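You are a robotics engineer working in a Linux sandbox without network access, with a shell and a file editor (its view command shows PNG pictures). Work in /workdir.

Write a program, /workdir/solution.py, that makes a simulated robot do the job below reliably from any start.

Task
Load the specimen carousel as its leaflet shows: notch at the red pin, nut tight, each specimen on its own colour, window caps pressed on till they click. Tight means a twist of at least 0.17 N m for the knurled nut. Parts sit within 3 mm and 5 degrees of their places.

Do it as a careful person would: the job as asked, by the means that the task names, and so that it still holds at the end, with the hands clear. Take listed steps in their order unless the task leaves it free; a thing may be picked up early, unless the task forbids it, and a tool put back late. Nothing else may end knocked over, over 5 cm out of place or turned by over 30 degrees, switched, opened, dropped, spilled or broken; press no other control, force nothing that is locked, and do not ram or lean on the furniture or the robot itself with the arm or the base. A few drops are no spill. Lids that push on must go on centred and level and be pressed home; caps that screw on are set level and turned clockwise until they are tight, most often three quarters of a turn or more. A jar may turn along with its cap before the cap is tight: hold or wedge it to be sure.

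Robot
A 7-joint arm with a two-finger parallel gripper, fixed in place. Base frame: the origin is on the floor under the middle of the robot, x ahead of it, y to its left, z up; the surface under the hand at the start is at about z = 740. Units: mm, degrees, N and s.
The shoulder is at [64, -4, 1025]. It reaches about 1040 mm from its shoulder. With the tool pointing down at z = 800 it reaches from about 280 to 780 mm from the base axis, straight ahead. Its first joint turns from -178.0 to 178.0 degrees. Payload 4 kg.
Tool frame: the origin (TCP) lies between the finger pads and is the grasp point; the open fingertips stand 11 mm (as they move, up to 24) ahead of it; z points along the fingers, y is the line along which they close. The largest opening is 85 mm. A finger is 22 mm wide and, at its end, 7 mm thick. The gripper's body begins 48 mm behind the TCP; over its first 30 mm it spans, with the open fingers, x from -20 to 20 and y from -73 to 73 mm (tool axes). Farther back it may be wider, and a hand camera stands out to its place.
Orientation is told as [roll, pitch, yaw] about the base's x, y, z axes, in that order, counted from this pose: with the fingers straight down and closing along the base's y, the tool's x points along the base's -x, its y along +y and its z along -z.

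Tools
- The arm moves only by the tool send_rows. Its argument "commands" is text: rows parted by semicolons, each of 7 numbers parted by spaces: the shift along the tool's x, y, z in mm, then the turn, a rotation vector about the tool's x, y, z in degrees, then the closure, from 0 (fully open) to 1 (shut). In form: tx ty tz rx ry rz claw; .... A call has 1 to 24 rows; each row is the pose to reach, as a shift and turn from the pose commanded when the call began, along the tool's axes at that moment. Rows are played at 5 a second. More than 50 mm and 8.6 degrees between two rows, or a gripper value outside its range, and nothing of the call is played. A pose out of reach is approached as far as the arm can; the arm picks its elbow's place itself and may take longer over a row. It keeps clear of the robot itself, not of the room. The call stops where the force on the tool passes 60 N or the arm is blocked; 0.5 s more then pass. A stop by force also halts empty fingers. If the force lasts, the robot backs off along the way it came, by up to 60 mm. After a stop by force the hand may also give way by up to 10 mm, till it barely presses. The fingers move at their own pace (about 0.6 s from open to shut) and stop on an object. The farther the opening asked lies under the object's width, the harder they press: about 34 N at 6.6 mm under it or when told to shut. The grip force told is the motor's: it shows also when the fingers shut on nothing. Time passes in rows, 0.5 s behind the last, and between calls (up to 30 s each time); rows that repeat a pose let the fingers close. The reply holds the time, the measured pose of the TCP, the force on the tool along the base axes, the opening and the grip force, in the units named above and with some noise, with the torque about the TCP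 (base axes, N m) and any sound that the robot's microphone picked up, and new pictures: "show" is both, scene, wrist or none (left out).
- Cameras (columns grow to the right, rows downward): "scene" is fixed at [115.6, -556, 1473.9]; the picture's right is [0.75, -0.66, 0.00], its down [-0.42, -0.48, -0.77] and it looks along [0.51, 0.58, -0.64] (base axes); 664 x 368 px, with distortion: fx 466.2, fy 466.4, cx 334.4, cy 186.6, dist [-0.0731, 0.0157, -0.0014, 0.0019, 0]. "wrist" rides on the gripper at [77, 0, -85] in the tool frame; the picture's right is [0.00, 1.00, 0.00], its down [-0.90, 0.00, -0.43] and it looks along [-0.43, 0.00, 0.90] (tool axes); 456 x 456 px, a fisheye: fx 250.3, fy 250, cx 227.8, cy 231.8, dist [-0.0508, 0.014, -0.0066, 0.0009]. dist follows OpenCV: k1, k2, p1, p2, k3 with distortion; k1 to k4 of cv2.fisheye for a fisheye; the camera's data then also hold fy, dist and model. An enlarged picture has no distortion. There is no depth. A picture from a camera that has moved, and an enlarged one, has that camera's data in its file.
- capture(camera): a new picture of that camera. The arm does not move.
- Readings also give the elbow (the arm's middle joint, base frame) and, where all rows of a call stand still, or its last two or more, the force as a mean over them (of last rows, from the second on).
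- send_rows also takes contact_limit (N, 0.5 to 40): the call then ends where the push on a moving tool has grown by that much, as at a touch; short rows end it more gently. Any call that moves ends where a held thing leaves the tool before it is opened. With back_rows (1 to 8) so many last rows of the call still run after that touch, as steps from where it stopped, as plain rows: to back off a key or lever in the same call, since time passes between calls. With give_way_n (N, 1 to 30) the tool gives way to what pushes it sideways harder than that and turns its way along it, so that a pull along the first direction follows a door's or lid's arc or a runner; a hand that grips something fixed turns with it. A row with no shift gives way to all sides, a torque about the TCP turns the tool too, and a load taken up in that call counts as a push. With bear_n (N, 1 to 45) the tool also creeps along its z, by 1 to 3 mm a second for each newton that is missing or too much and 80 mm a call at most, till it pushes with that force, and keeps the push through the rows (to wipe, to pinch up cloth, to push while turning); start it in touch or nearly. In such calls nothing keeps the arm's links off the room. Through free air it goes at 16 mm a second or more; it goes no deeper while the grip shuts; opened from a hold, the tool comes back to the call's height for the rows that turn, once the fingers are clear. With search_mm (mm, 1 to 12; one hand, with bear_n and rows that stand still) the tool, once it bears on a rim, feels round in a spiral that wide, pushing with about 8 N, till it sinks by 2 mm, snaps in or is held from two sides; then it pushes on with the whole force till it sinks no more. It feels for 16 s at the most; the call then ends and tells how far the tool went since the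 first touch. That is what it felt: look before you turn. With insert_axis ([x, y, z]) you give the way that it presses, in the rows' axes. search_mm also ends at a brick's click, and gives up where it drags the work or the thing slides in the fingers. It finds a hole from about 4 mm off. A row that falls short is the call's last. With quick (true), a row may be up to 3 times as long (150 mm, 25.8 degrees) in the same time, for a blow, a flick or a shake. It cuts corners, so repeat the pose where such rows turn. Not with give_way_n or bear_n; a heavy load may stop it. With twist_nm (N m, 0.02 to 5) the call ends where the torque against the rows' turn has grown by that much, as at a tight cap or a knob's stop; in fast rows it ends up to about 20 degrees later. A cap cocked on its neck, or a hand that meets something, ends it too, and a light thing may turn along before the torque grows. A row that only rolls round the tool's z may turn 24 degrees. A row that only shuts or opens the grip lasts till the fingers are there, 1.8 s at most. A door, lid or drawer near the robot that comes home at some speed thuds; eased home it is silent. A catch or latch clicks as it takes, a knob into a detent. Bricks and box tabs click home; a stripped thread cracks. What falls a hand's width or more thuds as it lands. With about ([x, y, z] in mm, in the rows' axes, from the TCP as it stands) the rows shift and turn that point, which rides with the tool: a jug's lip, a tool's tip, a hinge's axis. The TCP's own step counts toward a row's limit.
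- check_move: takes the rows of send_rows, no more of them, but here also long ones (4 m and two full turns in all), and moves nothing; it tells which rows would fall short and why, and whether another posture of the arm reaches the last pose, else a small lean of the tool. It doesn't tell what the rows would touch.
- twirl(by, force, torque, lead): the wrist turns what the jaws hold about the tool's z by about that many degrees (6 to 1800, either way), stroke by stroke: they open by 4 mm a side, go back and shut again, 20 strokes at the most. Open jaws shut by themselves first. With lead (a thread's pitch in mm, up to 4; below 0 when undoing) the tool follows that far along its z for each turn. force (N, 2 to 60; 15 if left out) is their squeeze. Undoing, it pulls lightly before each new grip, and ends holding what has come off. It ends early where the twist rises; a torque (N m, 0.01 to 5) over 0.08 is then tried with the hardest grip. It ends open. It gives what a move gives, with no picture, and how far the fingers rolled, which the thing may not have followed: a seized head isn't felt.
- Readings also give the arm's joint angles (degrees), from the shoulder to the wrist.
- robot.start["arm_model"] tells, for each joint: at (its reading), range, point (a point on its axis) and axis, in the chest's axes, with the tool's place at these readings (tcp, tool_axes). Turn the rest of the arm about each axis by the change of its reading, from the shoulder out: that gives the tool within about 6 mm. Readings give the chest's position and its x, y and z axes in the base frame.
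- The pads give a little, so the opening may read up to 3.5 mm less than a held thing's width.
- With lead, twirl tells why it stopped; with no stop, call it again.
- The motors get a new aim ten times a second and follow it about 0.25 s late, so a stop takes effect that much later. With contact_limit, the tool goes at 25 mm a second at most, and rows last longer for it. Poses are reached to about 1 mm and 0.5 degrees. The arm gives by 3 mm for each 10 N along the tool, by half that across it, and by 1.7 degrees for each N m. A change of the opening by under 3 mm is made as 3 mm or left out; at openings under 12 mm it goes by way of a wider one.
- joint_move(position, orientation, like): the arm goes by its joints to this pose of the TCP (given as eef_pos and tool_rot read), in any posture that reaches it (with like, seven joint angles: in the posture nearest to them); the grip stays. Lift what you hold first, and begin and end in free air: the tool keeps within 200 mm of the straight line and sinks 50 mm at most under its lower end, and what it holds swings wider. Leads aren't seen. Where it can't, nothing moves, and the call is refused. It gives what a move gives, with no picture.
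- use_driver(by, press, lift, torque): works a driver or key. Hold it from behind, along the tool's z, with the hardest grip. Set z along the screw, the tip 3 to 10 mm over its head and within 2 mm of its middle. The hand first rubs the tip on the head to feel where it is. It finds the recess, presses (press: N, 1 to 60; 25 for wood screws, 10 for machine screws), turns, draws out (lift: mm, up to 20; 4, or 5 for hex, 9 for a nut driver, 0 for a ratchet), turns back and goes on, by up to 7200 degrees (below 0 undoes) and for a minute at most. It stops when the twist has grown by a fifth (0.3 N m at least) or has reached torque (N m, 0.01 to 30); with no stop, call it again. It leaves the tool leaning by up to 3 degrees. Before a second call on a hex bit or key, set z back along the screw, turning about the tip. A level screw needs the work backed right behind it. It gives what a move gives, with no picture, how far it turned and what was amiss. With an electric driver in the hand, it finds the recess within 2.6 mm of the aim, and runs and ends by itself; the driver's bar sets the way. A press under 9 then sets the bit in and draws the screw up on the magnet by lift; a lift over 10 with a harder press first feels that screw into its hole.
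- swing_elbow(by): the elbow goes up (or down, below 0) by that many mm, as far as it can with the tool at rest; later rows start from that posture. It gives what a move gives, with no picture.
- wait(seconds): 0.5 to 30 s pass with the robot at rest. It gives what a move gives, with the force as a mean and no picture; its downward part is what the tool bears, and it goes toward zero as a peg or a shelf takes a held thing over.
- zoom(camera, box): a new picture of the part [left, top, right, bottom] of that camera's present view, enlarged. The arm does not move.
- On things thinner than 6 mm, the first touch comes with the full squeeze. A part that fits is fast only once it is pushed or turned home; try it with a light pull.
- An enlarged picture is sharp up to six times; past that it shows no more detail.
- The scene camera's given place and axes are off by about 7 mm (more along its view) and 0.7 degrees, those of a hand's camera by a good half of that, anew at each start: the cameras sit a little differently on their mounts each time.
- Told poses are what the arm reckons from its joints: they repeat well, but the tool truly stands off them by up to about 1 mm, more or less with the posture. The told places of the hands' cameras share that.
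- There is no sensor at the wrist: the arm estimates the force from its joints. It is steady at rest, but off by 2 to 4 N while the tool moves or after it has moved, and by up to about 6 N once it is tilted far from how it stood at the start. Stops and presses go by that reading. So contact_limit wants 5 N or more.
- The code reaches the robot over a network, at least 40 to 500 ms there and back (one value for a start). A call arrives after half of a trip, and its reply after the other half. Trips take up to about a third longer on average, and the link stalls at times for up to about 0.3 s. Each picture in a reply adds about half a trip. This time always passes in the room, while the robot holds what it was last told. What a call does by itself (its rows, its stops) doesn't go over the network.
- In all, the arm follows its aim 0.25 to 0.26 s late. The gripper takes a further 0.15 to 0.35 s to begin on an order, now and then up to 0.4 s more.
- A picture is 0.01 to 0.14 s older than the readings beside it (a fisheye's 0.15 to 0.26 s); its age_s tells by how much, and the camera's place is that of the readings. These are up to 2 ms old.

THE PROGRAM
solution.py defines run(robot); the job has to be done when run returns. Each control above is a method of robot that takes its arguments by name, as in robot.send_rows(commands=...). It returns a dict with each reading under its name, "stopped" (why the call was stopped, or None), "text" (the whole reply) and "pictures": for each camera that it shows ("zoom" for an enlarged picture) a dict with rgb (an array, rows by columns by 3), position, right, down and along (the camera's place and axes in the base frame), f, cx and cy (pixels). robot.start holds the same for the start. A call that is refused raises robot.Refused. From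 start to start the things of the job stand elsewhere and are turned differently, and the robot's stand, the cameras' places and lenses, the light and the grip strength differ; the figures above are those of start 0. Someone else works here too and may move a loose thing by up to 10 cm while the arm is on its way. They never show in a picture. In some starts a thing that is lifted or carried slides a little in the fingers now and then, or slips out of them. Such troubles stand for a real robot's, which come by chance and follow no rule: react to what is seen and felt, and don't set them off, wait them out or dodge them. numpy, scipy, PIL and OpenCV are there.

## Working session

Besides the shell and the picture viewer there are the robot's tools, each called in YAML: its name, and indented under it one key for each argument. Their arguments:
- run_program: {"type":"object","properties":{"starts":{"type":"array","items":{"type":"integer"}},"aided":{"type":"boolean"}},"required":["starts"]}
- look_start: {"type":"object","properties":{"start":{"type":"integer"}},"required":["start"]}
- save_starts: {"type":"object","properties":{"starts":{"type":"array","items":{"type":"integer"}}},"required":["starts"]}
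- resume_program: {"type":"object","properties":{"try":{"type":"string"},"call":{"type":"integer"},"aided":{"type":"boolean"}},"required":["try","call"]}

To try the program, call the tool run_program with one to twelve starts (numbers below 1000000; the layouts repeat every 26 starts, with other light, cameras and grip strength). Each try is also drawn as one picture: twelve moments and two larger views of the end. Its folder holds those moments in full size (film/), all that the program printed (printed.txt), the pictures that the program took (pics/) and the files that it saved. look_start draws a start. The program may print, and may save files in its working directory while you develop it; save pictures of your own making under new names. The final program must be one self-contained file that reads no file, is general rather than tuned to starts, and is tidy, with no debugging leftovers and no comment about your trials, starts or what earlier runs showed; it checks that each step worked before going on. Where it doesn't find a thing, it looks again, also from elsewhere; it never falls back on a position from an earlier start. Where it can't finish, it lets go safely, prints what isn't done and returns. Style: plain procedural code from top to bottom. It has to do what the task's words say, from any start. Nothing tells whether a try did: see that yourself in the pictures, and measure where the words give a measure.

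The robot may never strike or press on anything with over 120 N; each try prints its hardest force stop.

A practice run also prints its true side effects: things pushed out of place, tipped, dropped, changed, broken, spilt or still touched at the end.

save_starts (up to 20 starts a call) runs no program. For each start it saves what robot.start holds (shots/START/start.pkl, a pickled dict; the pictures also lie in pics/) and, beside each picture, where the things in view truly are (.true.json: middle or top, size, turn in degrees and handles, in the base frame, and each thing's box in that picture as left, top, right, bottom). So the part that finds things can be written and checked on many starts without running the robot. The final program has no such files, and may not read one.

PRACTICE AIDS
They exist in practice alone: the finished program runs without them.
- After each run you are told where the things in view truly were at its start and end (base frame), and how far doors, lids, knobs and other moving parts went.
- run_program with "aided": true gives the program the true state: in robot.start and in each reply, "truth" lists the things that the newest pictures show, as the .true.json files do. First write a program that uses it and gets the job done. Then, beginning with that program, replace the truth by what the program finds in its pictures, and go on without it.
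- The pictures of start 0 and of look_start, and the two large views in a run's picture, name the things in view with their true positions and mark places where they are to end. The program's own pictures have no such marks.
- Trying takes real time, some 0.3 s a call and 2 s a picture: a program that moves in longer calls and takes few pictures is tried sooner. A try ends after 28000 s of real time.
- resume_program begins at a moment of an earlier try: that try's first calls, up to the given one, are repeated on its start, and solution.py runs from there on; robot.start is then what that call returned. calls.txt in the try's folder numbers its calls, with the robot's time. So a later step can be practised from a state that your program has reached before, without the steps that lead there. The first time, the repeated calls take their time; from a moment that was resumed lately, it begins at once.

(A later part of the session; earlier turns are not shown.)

```bash
cd /workdir && cat runs/010_start5/out.txt | cut -c1-900
```

```text
[[ 0.   1.   2.1  3.2  4.2  5.3  6.3  7.4  8.4]
 [ 1.6  1.5  1.4  1.4  1.4  1.4  1.4  1.4  1.4]
 [ 1.3  1.1  1.1  1.1  1.1  1.1  1.1  1.1  1.1]
 [ 1.   1.3  1.2  1.2  1.2  1.3  1.3  1.2  1.3]
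 [ 0.2  0.3  0.3  0.3  0.3  0.3  0.3  0.3  0.3]
 [-0.  -0.  -0.  -0.  -0.  -0.  -0.  -0.  -0. ]
 [-0.2 -0.2 -0.2 -0.2 -0.2 -0.2 -0.2 -0.2 -0.2]]
down
 [[ -4.   -8.  -10.  -12.  -14.  -16. ]
 [  1.4   0.7   0.9   1.2   1.3   1.2]
 [  1.3   0.8   0.8   0.9   1.2   1.2]
 [  1.3   1.    0.7   1.1   1.    2. ]]
[[ 0.   1.   2.1  3.2  4.2  5.3  6.3  7.4  8.4]
 [ 0.5  0.5  0.5  0.5  0.5  0.5  0.5  0.5  0.5]
 [ 0.7  0.6  0.6  0.6  0.7  0.6  0.7  0.7  0.6]
 [ 0.7  0.8  0.7  0.7  0.7  0.7  0.7  0.7  0.7]
 [ 0.1  0.1  0.1  0.1  0.1  0.1  0.1  0.1  0.1]
 [-0.3 -0.3 -0.3 -0.3 -0.3 -0.3 -0.3 -0.3 -0.3]
 [-0.1 -0.1 -0.1 -0.1 -0.1 -0.1 -0.1 -0.1 -0.1]]
down
 [[ -4.   -8.  -10.  -12.  -14.  -16. ]
 [  0.5   0.7   0.7   0.9   0.7   0.7]
 [  1.    0.9   0.9   1.    1.1   1.4]
 [  0.6   1.2   0.4   0.5   0.8   1.3]]
[[ 0.   1.   2.1  3.1  4.2  5.3  6.3  7.4  8.4]
 [ 0.2  0.2  0.1  0.2  0.2  0.2  0.1  0.1  0.2]
 [ 1.2  1.3  1.3  1.3  1.3  1.3  1.3  1.3  1.3]
 [-0.9 -0.8 -0.8 -0.8 -0.8 -0.8 -0.8 -0.8 -0.8]
 [ 0.4  0.4  0.4  0.4  0.4  0.4  0.4  0.4  0.4]
 [-0.5 -0.5 -0.5 -0.5 -0.5 -0.5 -0.5 -0.5 -0.5]
 [-0.1 -0.1 -0.1 -0.1 -0.1 -0.1 -0.1 -0.1 -0.1]]
down
 [[ -4.   -8.  -10.  -12.  -14.  -16. ]
 [  0.2  -0.2   0.4   0.    0.6   0.3]
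 [  0.9   1.7   1.4   1.3   1.1   1.4]
 [ -1.1  -0.9  -0.8  -0.7  -1.2  -1.2]]
[[ 0.   1.   2.1  3.2  4.2  5.3  6.3  7.4  8.4]
 [ 0.   0.2  0.1  0.1  0.1  0.1  0.1  0.1  0.1]
 [ 1.3  1.1  1.1  1.1  1.1  1.1  1.1  1.1  1.1]
 [ 0.1  0.3  0.2  0.2  0.2  0.2  0.2  0.2  0.2]
 [ 0.1  0.1  0.1  0.1  0.1  0.1  0.1  0.1  0.1]
 [-0.3 -0.3 -0.3 -0.3 -0.3 -0.3 -0.3 -0.3 -0.3]
 [-0.1 -0.1 -0.1 -0.1 -0.1 -0.1 -0.1 -0.1 -0.1]]
down
 [[ -4.   -8.  -10.  -12.  -14.  -16. ]
 [  0.2   0.4   0.5   0.7   0.5   0.6]
 [  1.2   1.1   1.3   1.1   1.2   1.5]
 [  0.3   0.4   1.    0.4   0.2   0.1]]
[[ 0.   1.   2.1  3.1  4.2  5.3  6.3  7.4  8.4]
 [ 0.3  0.3  0.2  0.2  0.2  0.2  0.2  0.2  0.2]
 [ 0.5  0.6  0.6  0.6  0.6  0.6  0.6  0.6  0.6]
 [ 0.2  0.2  0.2  0.2  0.2  0.2  0.2  0.2  0.2]
 [ 0.3  0.3  0.3  0.3  0.3  0.3  0.3  0.3  0.3]
 [-0.2 -0.2 -0.2 -0.2 -0.2 -0.2 -0.2 -0.2 -0.2]
 [-0.4 -0.4 -0.4 -0.4 -0.4 -0.4 -0.4 -0.4 -0.4]]
down
 [[ -4.   -8.  -10.  -12.  -14.  -16. ]
 [  0.6   0.2   0.3   0.5   0.4   0.5]
 [  0.6   0.9   0.8   0.9   0.9   1.1]
 [  0.1  -0.1   0.5   0.1   0.1   0.2]]
[[ 0.   1.   2.1  3.1  4.2  5.2  6.3  7.4  8.4]
 [ 0.7  0.8  0.8  0.8  0.8  0.8  0.8  0.8  0.8]
 [ 0.9  0.8  0.8  0.8  0.8  0.8  0.8  0.8  0.8]
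 [ 0.5  0.3  0.4  0.4  0.4  0.4  0.4  0.4  0.4]
 [ 0.2  0.2  0.2  0.2  0.2  0.2  0.2  0.2  0.2]
 [-0.4 -0.4 -0.4 -0.4 -0.4 -0.4 -0.4 -0.4 -0.4]
 [ 0.   0.   0.   0.   0.   0.   0.   0.   0. ]]
down
 [[ -4.   -8.  -10.  -12.  -14.  -16. ]
 [  1.1   1.    0.8   1.    0.5   0.9]
 [  0.8   1.1   1.1   1.    0.2   0.2]
 [  0.9   1.7   0.4   0.8   0.2   0.5]]
dict_keys(['stopped', 'text', '3.34 times; it has an f, cx and cy of its own', 'truth', 'pictures']) 3.34 times; it has an f, cx and cy of its own {'position': array([760.6, -29. , 919.1]), 'right': array([-0.5, -0.9, -0. ]), 'down': array([-0.8,  0.4,  0.4]), 'along': array([-0.4,  0.2, -0.9]), 'f': 837.0, 'cx': 547.6, 'cy': 563.7, 'age_s': 0.197}
```

```bash
cd /workdir && ls -la . src dev runs
```

```text
.:
total 100
drwxr-xr-x  8 agent agent  4096 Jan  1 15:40 .
drwxr-xr-x 22 root  root   4096 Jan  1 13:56 ..
drwxr-xr-x  2 agent agent  4096 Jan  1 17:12 dev
drwxr-xr-x  2 agent agent  4096 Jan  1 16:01 pics
drwxr-xr-x 21 agent agent  4096 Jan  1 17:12 runs
drwxr-xr-x 15 agent agent  4096 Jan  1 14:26 shots
-rw-r--r--  1 agent agent 64787 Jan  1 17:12 solution.py
drwxr-xr-x  2 agent agent  4096 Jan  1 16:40 src
drwxr-xr-x  3 agent agent  4096 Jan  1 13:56 start0

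dev:
total 160
drwxr-xr-x 2 agent agent 4096 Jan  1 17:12 .
drwxr-xr-x 8 agent agent 4096 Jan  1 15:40 ..
-rw-r--r-- 1 agent agent 3159 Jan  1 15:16 base0.py
-rw-r--r-- 1 agent agent  153 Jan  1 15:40 build.py
-rw-r--r-- 1 agent agent 5282 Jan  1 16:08 cal.pkl
-rw-r--r-- 1 agent agent 6724 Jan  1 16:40 dbg.py
-rw-r--r-- 1 agent agent  985 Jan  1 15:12 e1.py
-rw-r--r-- 1 agent agent 1477 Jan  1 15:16 e2.py
-rw-r--r-- 1 agent agent  854 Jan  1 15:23 e3.py
-rw-r--r-- 1 agent agent 2213 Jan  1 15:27 e4.py
-rw-r--r-- 1 agent agent 2500 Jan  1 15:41 e5.py
-rw-r--r-- 1 agent agent 1371 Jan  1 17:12 e6.py
-rw-r--r-- 1 agent agent  735 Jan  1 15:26 g.pkl
-rw-r--r-- 1 agent agent 1543 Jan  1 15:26 g2.pkl
-rw-r--r-- 1 agent agent 1557 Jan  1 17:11 lib.py
-rw-r--r-- 1 agent agent 6328 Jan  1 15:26 meas.py
-rw-r--r-- 1 agent agent 1950 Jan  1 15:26 meas2.py
-rw-r--r-- 1 agent agent  606 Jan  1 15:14 mont.py
-rw-r--r-- 1 agent agent 1018 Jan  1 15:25 rect0.py
-rw-r--r-- 1 agent agent 1358 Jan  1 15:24 side.py
-rw-r--r-- 1 agent agent  784 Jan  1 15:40 t_board.py
-rw-r--r-- 1 agent agent 1287 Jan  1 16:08 t_cal.py
-rw-r--r-- 1 agent agent 1035 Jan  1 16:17 t_cal2.py
-rw-r--r-- 1 agent agent 1494 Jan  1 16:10 t_col.py
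-rw-r--r-- 1 agent agent 1865 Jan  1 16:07 t_dims.py
-rw-r--r-- 1 agent agent 1077 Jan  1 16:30 t_id.py
-rw-r--r-- 1 agent agent  401 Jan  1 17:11 t_lag.py
-rw-r--r-- 1 agent agent  600 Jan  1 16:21 t_lay.py
-rw-r--r-- 1 agent agent 1176 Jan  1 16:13 t_lf.py
-rw-r--r-- 1 agent agent  950 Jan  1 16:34 t_p2.py
-rw-r--r-- 1 agent agent 2604 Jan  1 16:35 t_plan.py
-rw-r--r-- 1 agent agent  348 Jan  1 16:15 t_post.py
-rw-r--r-- 1 agent agent 1024 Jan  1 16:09 t_rec.py
-rw-r--r-- 1 agent agent  617 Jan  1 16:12 t_sv.py
-rw-r--r-- 1 agent agent  567 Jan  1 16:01 v1.py
-rw-r--r-- 1 agent agent  590 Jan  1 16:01 v2.py
-rw-r--r-- 1 agent agent  682 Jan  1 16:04 v3.py

runs:
total 84
drwxr-xr-x 21 agent agent 4096 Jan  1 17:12 .
drwxr-xr-x  8 agent agent 4096 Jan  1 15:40 ..
drwxr-xr-x  3 agent agent 4096 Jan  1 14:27 002_start1
drwxr-xr-x  4 agent agent 4096 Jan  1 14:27 003_start0
drwxr-xr-x  4 agent agent 4096 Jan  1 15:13 004_start0
drwxr-xr-x  4 agent agent 4096 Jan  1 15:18 005_start0
drwxr-xr-x  4 agent agent 4096 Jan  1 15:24 006_start0
drwxr-xr-x  4 agent agent 4096 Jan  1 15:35 007_start0
drwxr-xr-x  4 agent agent 4096 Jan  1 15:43 008_start0
drwxr-xr-x  4 agent agent 4096 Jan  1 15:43 008_start1
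drwxr-xr-x  4 agent agent 4096 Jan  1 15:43 008_start12
drwxr-xr-x  4 agent agent 4096 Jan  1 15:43 008_start3
drwxr-xr-x  4 agent agent 4096 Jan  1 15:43 008_start5
drwxr-xr-x  4 agent agent 4096 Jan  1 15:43 008_start6
drwxr-xr-x  4 agent agent 4096 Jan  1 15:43 008_start7
drwxr-xr-x  4 agent agent 4096 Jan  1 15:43 008_start9
drwxr-xr-x  4 agent agent 4096 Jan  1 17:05 009_start1
drwxr-xr-x  4 agent agent 4096 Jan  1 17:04 009_start10
drwxr-xr-x  4 agent agent 4096 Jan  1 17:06 009_start11
drwxr-xr-x  4 agent agent 4096 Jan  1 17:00 009_start5
drwxr-xr-x  4 agent agent 4096 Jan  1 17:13 010_start5

src:
total 100
drwxr-xr-x 2 agent agent 4096 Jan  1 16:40 .
drwxr-xr-x 8 agent agent 4096 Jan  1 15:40 ..
-rw-r--r-- 1 agent agent 2894 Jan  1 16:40 a_head.py
-rw-r--r-- 1 agent agent 5151 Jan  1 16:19 b_kit.py
-rw-r--r-- 1 agent agent 5030 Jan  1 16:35 c_arm.py
-rw-r--r-- 1 agent agent 5424 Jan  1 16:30 c_map.py
-rw-r--r-- 1 agent agent 4507 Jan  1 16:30 d_cam.py
-rw-r--r-- 1 agent agent 8768 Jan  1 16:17 e_fit.py
-rw-r--r-- 1 agent agent 7769 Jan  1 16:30 f_find.py
-rw-r--r-- 1 agent agent 5707 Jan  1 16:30 g_look.py
-rw-r--r-- 1 agent agent 5813 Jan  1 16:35 h_plan.py
-rw-r--r-- 1 agent agent 2717 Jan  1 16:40 i_seat.py
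-rw-r--r-- 1 agent agent 4442 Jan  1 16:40 j_hand.py
-rw-r--r-- 1 agent agent 5194 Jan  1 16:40 k_main.py
```

```bash
cd /workdir && cat src/a_head.py src/b_kit.py src/c_arm.py src/c_map.py
```

```text
"""Load the specimen carousel: plate, nut, three mounts, three window caps, six stubs.

Units are mm, degrees and N. A pose is a pair (point, rotation matrix) in the base frame.
A part's own frame has its origin at the middle of its foot and z along its axis, upright.
"""
from types import SimpleNamespace

import cv2
import numpy as np
from scipy.optimize import linear_sum_assignment
from scipy.spatial.transform import Rotation

UP = np.array([0.0, 0.0, 1.0])
FINGERS_DOWN = np.diag([-1.0, 1.0, -1.0])
CAMERA_AT = np.array([77.0, 0.0, -85.0])
CAMERA_AXES = np.array([[0.0, 1.0, 0.0], [-0.903, 0.0, -0.43], [-0.43, 0.0, 0.903]]).T
MOUNT_PLAY = np.array([3.0, 3.0, 6.0, 0.5, 0.5, 0.5])
TABLE_Z = 740.0
REST_Z = 1040.0
TIGHT = 0.25
BOARD_HALF = np.array([135.0, 310.0])
BOARD_THICK = 12.0
MAP_X, MAP_Y = np.arange(-450.0, 350.0), np.arange(-580.0, 580.0)


# ---------------------------------------------------------------- geometry

def turn(vector):
    return Rotation.from_rotvec(vector, degrees=True).as_matrix()


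def turn_of(matrix):
    return Rotation.from_matrix(matrix).as_rotvec(degrees=True)


def yaw(angle):
    return turn([0.0, 0.0, angle])


def bearing(vector):
    return np.degrees(np.arctan2(vector[..., 1], vector[..., 0]))


def wrap(angle):
    return (angle + 180.0) % 360.0 - 180.0


def unit(vector):
    return vector / np.linalg.norm(vector, axis=-1, keepdims=True)


def dot(a, b):
    return (a * b).sum(axis=-1)


def angle_between(a, b):
    return np.degrees(np.arccos(np.clip(dot(a, b), -1.0, 1.0)))


def angle_round(axis, a, b):
    return np.degrees(np.arctan2(dot(np.cross(a, b), axis), dot(a, b)))


def polar(radius, angle):
    return radius * np.cos(np.radians(angle)), radius * np.sin(np.radians(angle))


def slanted(heading, tilt):
    """The direction that leans from the vertical by `tilt` toward `heading`."""
    return np.array([*polar(np.sin(np.radians(tilt)), heading), np.cos(np.radians(tilt))])


def ring(radius, z):
    return np.c_[(*polar(radius, np.arange(0.0, 360.0, 12.0)), np.full(30, z))]


def outward(pose, points):
    """Points of a pose's own frame in the frame that the pose is given in."""
    return np.asarray(points, float) @ pose[1].T + pose[0]


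def inward(pose, points):
    return (np.asarray(points, float) - pose[0]) @ pose[1]


def chain(a, b):
    return outward(a, b[0]), a[1] @ b[1]


def inverse(pose):
    return -pose[0] @ pose[1], pose[1].T


def raised(pose, by):
    return pose[0] + by * UP, pose[1]


def is_near(a, b, slack):
    """Whether two poses differ by less than that many mm and degrees."""
    return np.linalg.norm(a[0] - b[0]) < slack and np.linalg.norm(turn_of(a[1].T @ b[1])) < slack


def tool_axes(heading, lean=0.0):
    """Tool with its camera toward `heading` and its fingers leaning that way by `lean`."""
    return yaw(heading + 180.0) @ turn([0.0, lean, 0.0]) @ FINGERS_DOWN

# ---------------------------------------------------------------- the kit

def make_shape(tubes, lines=(), spacing=1.5):
    """Edges of a thing made of upright tubes (x, y, radius, bore, bottom, top) and straight lines."""
    points, steps, flanks = [], [], []
    rims = [(x, y, r, z) for x, y, radius, bore, bottom, top in tubes for r in (radius, bore) for z in {bottom, top}]
    for x, y, r, z in [rim for rim in rims if rim[2] and rims.count(rim) == 1]:
        count = max(12, int(2 * np.pi * r / spacing))
        angles = np.arange(count) * 360.0 / count
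        points.append(np.c_[(*polar(r, angles), np.zeros(count))] + [x, y, z])
        steps.append(np.c_[(*polar(2 * np.pi * r / count, angles + 90), np.zeros(count))])
    for x, y, radius, _, bottom, top in tubes:
        count = int((top - bottom) / spacing)
        flanks += [(x, y, radius, bottom + (k + 0.5) * (top - bottom) / count, side)
                   for k in range(count) for side in (-1, 1)]
    for a, b in np.array(lines, float):
        count = int(np.linalg.norm(b - a) / spacing)
        points.append(a + (b - a) * np.linspace(0.05, 0.95, count)[:, None])
        steps.append(np.tile((b - a) / count, (count, 1)))
    return SimpleNamespace(tubes=np.array([t for t in tubes if t[5] > t[4]], float), points=np.vstack(points),
                           steps=np.vstack(steps), flanks=np.array(flanks), spacing=spacing)


def rectangle(x, y, half_x, half_y, z):
    corners = [(x + i * half_x, y + j * half_y, z) for i, j in ((1, 1), (-1, 1), (-1, -1), (1, -1))]
    return list(zip(corners, corners[1:] + corners[:1]))


def axis_turns():
    """Turns that point an upright axis every way, about 15 degrees apart."""
    turns = [np.eye(3), turn([180.0, 0, 0])]
    for tilt in range(15, 180, 15):
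        count = round(24 * np.sin(np.radians(tilt)))
        turns += [turn([*polar(tilt, k * 360 / count), 0]) for k in range(count)]
    return turns


def make_kind(name, width, band, entry, colours, body, tubes, lines=(), spacing=1.5, turns=None):
    """A sort of part.

    The pads hold it `width` apart, anywhere on the `band` of its axis. It sinks into its seat by `entry`.
    Its `body` is drums (x, y, radius, bottom, top); its `tubes` and `lines` are the edges as they show.
    """
    return SimpleNamespace(name=name, width=width, band=band, height=band[1], entry=entry, colours=colours, body=body,
                           radius=max(piece[2] for piece in body), tubes=tubes, turns=turns or axis_turns(),
                           shape=make_shape(tubes, lines, spacing))


WELLS = [polar(40.0, a) for a in (60, 180, 300)]
SOCKETS = [polar(43.0, a) for a in (15, -15)] + [polar(48.0, a) for a in (105, 135, 225, 255)]
HOLDERS = [(x, y) for x in (-20.0, -90.0) for y in (-115.0, -175.0, -235.0)]
LABEL = (-123.0, 234.0, 8.0, 57.0)
NOTCH = rectangle(57.5, 0, 4.5, 5.2, 4.7)[:3]
PLATE_SEAT, NUT_SEAT, WELL_SEAT, SOCKET_SEAT, HOLDER_SEAT, THREAD = 28.0, 21.0, 5.0, 6.0, 1.0, 7.0

BOARD = make_shape([(x, y, 6.0, 1.8, 0, 8) for x, y in HOLDERS], rectangle(0, 0, *BOARD_HALF - 0.5, -0.5), 3.0)
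STAND = make_shape([(0, 0, 18, 0, 14, 28), (0, 0, 2.9, 0, 28, 58), (58.5, 0, 3.9, 0, 14, 37)],
                   rectangle(0, 0, 64.55, 44.43, 13.3))
PLATE = make_kind(
    "plate", 22.0, (9.0, 21.0), 31.0, ["steel"],
    [(0, 0, 62, 0, 5), (0, 0, 11, 5, 21)] + [(*at, 14.7, 5, 10.5) for at in WELLS] + [(*at, 5.5, 5, 13) for at in SOCKETS],
    [(0, 0, 62, 0, 0, 4.7), (0, 0, 11, 3.3, 4.7, 20.6)]
    + [tube for at in WELLS for tube in ((*at, 19.7, 0, 4.7, 4.7), (*at, 14.7, 12.7, 4.7, 10.3))]
    + [tube for at in SOCKETS for tube in ((*at, 9.15, 0, 4.7, 4.7), (*at, 5.45, 1.7, 4.7, 12.5))],
    NOTCH, 2.5, [yaw(angle) for angle in range(0, 360, 3)])
NUT = make_kind("nut", 24.0, (6.0, 16.0), 3.0, ["brass"], [(0, 0, 7, 0, 6), (0, 0, 12.1, 6, 16)],
                [(0, 0, 7, 3.25, 0, 6), (0, 0, 12.2, 3.25, 6, 15.8)])
MOUNT = make_kind("mount", 25.0, (0.0, 18.0), 5.5, ["red", "green", "black"], [(0, 0, 12.5, 0, 18)],
                  [(0, 0, 12.38, 0, 0.7, 17.55)])
CAP = make_kind("cap", 33.2, (0.0, 20.0), 18.0, ["brass"] * 3, [(0, 0, 16.7, 0, 20)],
                [(0, 0, 16.9, 14.9, 0, 19.8), (0, 0, 16.9, 10.6, 19.8, 20.2)])
STUB = make_kind("stub", 12.7, (7.5, 18.0), 7.0, ["purple", "orange", "white", "brown", "yellow", "blue"],
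                 [(0, 0, 1.6, 0, 7.5), (0, 0, 6.35, 7.5, 18)],
                 [(0, 0, 1.55, 0, 0.3, 8.2), (0, 0, 6.42, 0, 8.2, 17.8), (0, 0, 4.1, 0, 17.8, 17.8)], spacing=1.0)
KINDS = [PLATE, NUT, MOUNT, CAP, STUB]
PAINTS = {"table": (104, 125, 99), "board": (79, 80, 77), "steel": (125, 121, 102), "brass": (125, 96, 36),
          "red": (135, 30, 24), "green": (40, 98, 46), "black": (36, 35, 31), "purple": (80, 57, 101),
          "orange": (165, 82, 33), "white": (175, 168, 147), "brown": (80, 51, 30), "yellow": (165, 130, 27),
          "blue": (47, 76, 120)}


def middle_of(kind, pose):
    return outward(pose, kind.height / 2 * UP)


def pose_about(kind, middle, axes):
    return middle - axes[:, 2] * kind.height / 2, axes


def tilt_of(pose):
    return angle_between(pose[1][:, 2], UP)



# ---------------------------------------------------------------- arm

def read(s, reply):
    s.reply = reply
    s.tool = (np.array(reply["eef_pos"], float),
              Rotation.from_euler("xyz", reply["tool_rot"], degrees=True).as_matrix() @ FINGERS_DOWN)
    s.opening = reply["opening"]
    s.heard += [line for line in reply["text"].splitlines() if line.startswith("heard")]


def measure_arm(s):
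    """Shoulder point and link lengths, from the arm's model."""
    model = s.robot.start["arm_model"]
    points = np.array(model["point"])
    s.shoulder = np.array(s.robot.start["chest position"]) + [*points[0, :2], points[1, 2]]
    s.upper_arm = np.linalg.norm(points[3] - points[1])
    s.forearm = np.linalg.norm(points[5] - points[3])
    s.hand = np.linalg.norm(model["tcp"] - points[5])
    s.reach = s.upper_arm + s.forearm - 9.0


def wrist_offset(s, pose):
    return pose[0] - s.hand * pose[1][..., 2] - s.shoulder


def posture(s, pose):
    """The seven joint angles that reach a pose, or a stack of poses, with the elbow up."""
    wrist = wrist_offset(s, pose)
    length = np.linalg.norm(wrist, axis=-1, keepdims=True)
    hinge = unit(np.cross(UP, wrist))
    cosine = np.clip((s.upper_arm ** 2 + length ** 2 - s.forearm ** 2) / (2 * s.upper_arm * length), -1, 1)
    upper = (cosine * wrist + np.sqrt(1 - cosine ** 2) * np.cross(wrist, hinge)) / length
    fore = unit(wrist - s.upper_arm * upper)
    along, closing = pose[1][..., 2], -pose[1][..., 1]
    knuckle = unit(np.cross(fore, along) + 1e-6 * hinge)
    knuckle *= np.where(dot(knuckle, hinge) < -0.3, -1.0, 1.0)[..., None]
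    return np.array([bearing(wrist), angle_between(upper, UP), 0 * length[..., 0], angle_between(upper, fore),
                     -angle_round(fore, hinge, knuckle), angle_round(knuckle, fore, along),
                     -angle_round(along, knuckle, closing)])


def strain(s, pose):
    """0 for an easy posture, growing toward the joints' ends; infinite out of reach."""
    _, _, _, elbow, twist, bend, roll = np.abs(posture(s, pose))
    excess = np.array([roll / 250, (roll - 110) / 15, (twist - 60) / 40, (25 - bend) / 25, (28 - elbow) / 15])
    possible = (np.linalg.norm(wrist_offset(s, pose), axis=-1) < s.reach) & (elbow < 133) & (bend < 108) & (roll < 163)
    return np.where(possible, np.maximum(excess, 0).sum(axis=0), np.inf)


def within_reach(s, pose):
    """The pose, drawn level toward the robot as far as the arm's length demands."""
    wrist = wrist_offset(s, pose)
    level = np.array([*wrist[:2], 0.0])
    over = np.linalg.norm(level) - np.sqrt(max((s.reach - 0.5) ** 2 - wrist[2] ** 2, 1.0))
    return pose[0] - max(0.0, over) * unit(level), pose[1]


def lean_and_heading(s, pose):
    """Split a tool's turn into a lean and a heading that never wraps through the wrist's end stop."""
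    side = np.cross(-UP, pose[1][:, 2])
    lean = side / max(np.linalg.norm(side), 1e-9) * angle_between(-UP, pose[1][:, 2])
    ahead = bearing(wrist_offset(s, pose))
    return lean, ahead + wrap(bearing(turn(-lean) @ pose[1][:, 0]) - ahead)


def between(s, a, b, step=40.0):
    """Poses from a (left out) to b, close enough to each other to be rows."""
    (lean_a, heading_a), (lean_b, heading_b) = lean_and_heading(s, a), lean_and_heading(s, b)
    swing = np.linalg.norm(lean_b - lean_a) + abs(heading_b - heading_a)
    count = int(max(np.linalg.norm(b[0] - a[0]) / step, swing / 8.2)) + 1
    return [(a[0] + k * (b[0] - a[0]),
             turn(lean_a + k * (lean_b - lean_a)) @ tool_axes(heading_a + k * (heading_b - heading_a)))
            for k in np.arange(1, count + 1) / count]


def play(s, poses, **options):
    """Send the poses as rows. False if a call was stopped or fell short."""
    for first in range(0, len(poses), 24):
        batch = poses[first:first + 24]
        steps = [chain(inverse(s.aim), pose) for pose in batch]
        rows = [" ".join(f"{v:.3f}" for v in [*shift, *turn_of(axes), s.claw]) for shift, axes in steps]
        read(s, s.robot.send_rows(commands="; ".join(rows), **options))
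        s.aim = batch[-1]
        if s.reply["stopped"] or not is_near(s.tool, s.aim, 6.0):
            s.aim = s.tool
            return False
    return True


def glide(s, poses):
    """Move through free air. True if the tool arrived."""
    done = play(s, poses)
    s.aim = s.tool
    return done


def set_opening(s, width):
    s.claw = float(np.clip(1.0 - width / 85.0, 0.0, 1.0))


def move_fingers(s, width):
    set_opening(s, width)
    play(s, [s.aim, s.aim])


def swing_to(s, pose):
    """Go by the joints, which also unwinds the wrist and sets the elbow upright."""
    orientation = Rotation.from_matrix(pose[1] @ FINGERS_DOWN).as_euler("xyz", degrees=True)
    try:
        read(s, s.robot.joint_move(position=pose[0].tolist(), orientation=orientation.tolist(),
                                   like=posture(s, pose).round(1).tolist()))
    except s.robot.Refused:
        return False
    s.aim = s.tool
    return is_near(s.tool, pose, 6.0)

# ---------------------------------------------------------------- keeping clear

def drum(pose, x, y, radius, bottom, top):
    return outward(pose, np.vstack([ring(radius, bottom), ring(radius, top)]) + [x, y, 0])


def brick(pose, x, y, half_x, half_y, bottom, top):
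    return outward(pose, [(x + i * half_x, y + j * half_y, z) for i in (-1, 1) for j in (-1, 1) for z in (bottom, top)])


def part_solids(kind, pose):
    return [drum(pose, *piece) for piece in kind.body]


def fixture_solids(s):
    """The corners of each convex piece that stands on the board: red pin, stand, fences and holders."""
    fences = [(69.5, 0, 4.5, 26), (-69.5, 0, 4.5, 26), (0, 49.5, 26, 4.5), (0, -49.5, 26, 4.5)]
    return ([drum(s.stand, 58.5, 0, 4, 14, 40), drum(s.stand, 0, 0, 4, 28, 59), drum(s.stand, 0, 0, 18, 14, 28),
             brick(s.stand, 0, 0, 65, 45, 0, 14)] + [brick(s.stand, *fence, 0, 12) for fence in fences]
            + [drum(s.board, x, y, 6, 0, 8) for x, y in HOLDERS])


def beyond_board(points):
    """How far points of the board's frame lie outside its edge."""
    return (np.abs(points[..., :2]) - BOARD_HALF).max(axis=-1)


def relief(s, without=None):
    """A map, 1 mm to the cell, of how high everything but one part stands over the board's top."""
    heights = np.clip((MAP_X[:, None] - s.leaflets + 3) * 1.9 - BOARD_THICK, -BOARD_THICK, 260).astype(np.float32)
    solids = [solid for part in s.parts if part is not without for solid in part_solids(part.kind, part.pose)]
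    for solid in [brick(s.board, 0, 0, *BOARD_HALF, -BOARD_THICK, 0)] + fixture_solids(s) + solids:
        points = inward(s.board, solid)
        hull = cv2.convexHull(np.round((points[:, 1::-1] - [MAP_Y[0], MAP_X[0]]) * 8).astype(np.int32))
        inside = cv2.fillConvexPoly(np.zeros(heights.shape, np.uint8), hull, 1, shift=3) > 0
        heights[inside] = np.maximum(heights[inside], points[:, 2].max())
    return heights


def grown(heights, margin):
    return cv2.dilate(heights, disc(margin)) + margin


def fingertip(width):
    """How far the fingertips stand ahead of the TCP at an opening."""
    return np.sqrt(57.15 ** 2 - (width / 2 - 5.7) ** 2) - 33.15


def hand_points(width):
    """Points all over the fingers, the gripper, its camera and the wrist, in the tool's frame."""
    tip, half = fingertip(width), width / 2
    boxes = [((-11, half, tip - 38), (11, half + 7, tip), 4.0), ((-7, half + 7, tip - 38), (7, half + 13.5, tip - 6), 5.0),
             ((-14, 0, tip - 62), (14, half + 35, tip - 38), 9.0), ((-19.5, 0, -102), (19.5, 75, tip - 62), 13.0),
             ((-53, 0, -125), (99, 22, -83), 15.0), ((-40, 0, -170), (80, 46, -125), 24.0),
             ((-45, 0, -320), (45, 45, -170), 32.0)]
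    points = []
    for low, high, spacing in boxes:
        ticks = [np.linspace(a, b, int((b - a) / spacing) + 2) for a, b in zip(low, high)]
        grid = np.stack(np.meshgrid(*ticks), -1).reshape(-1, 3)
        points.append(grid[((grid == low) & (grid != 0) | (grid == high)).any(axis=1)])
    return np.vstack([np.vstack(points) * [1, side, 1] for side in (-1, 1)])


def is_clear(s, heights, cloud, tools):
    """For a stack of tool poses, whether all points of the cloud are above the map (or each of several maps)."""
    points = cloud @ (tools[1].transpose(0, 2, 1) @ s.board[1]) + inward(s.board, tools[0])[:, None]
    i = np.clip(points[..., 0] - MAP_X[0] + 0.5, 0, len(MAP_X) - 1).astype(int)
    j = np.clip(points[..., 1] - MAP_Y[0] + 0.5, 0, len(MAP_Y) - 1).astype(int)
    return (points[..., 2] > heights[..., i, j]).all(axis=-1)


def stacked(poses):
    return np.array([pose[0] for pose in poses]), np.array([pose[1] for pose in poses])


def roomy_relief(s):
    """The map with room to spare, also for parts that have not been seen."""
    return np.maximum(grown(relief(s, s.held), 12), 28.0)


def route(s, goal):
    """Rows that go up, across and down to a pose, as low as keeps the hand and its load well clear."""
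    load = part_solids(s.held.kind, inverse(s.held.hold)) if s.held else []
    cloud = np.vstack([hand_points(s.opening), hand_points(max(s.opening, 85.0 * (1.0 - s.claw)))] + load)
    roomy = roomy_relief(s)
    for level in s.board[0][2] + np.arange(40.0, 321.0, 10.0):
        a, b = [within_reach(s, raised(pose, max(level - pose[0][2], 0.0))) for pose in (s.aim, goal)]
        if is_clear(s, roomy, cloud, stacked([within_reach(s, pose) for pose in [a] + between(s, a, b, 10.0)])).all():
            break
    rows = []
    for start, end in ((s.aim, a), (a, b), (b, goal)):
        if not is_near(start, end, 0.01):
            rows += [within_reach(s, pose) for pose in between(s, start, end) + [end]]
    return rows + [goal]


def withdraw(s):
    """Go up and back to an easy posture before the board."""
    glide(s, [within_reach(s, pose) for pose in between(s, s.aim, raised(s.aim, max(REST_Z - s.aim[0][2], 0.0)))])
    return swing_to(s, (outward(s.board, [-200, 0, REST_Z - s.board[0][2]]), tool_axes(bearing(s.board[1][:, 0]), 10)))


def grips(s, kind):
    return abs(s.opening - kind.width + 1.0) < 3.5


def travel(s, goal):
    """Bring the tool, and what it holds, to a pose. True if both arrived."""
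    for _ in range(2):
        arrived = glide(s, route(s, goal))
        if s.held and not grips(s, s.held.kind):
            return False
        if arrived:
            return True
        withdraw(s)
    return False
```

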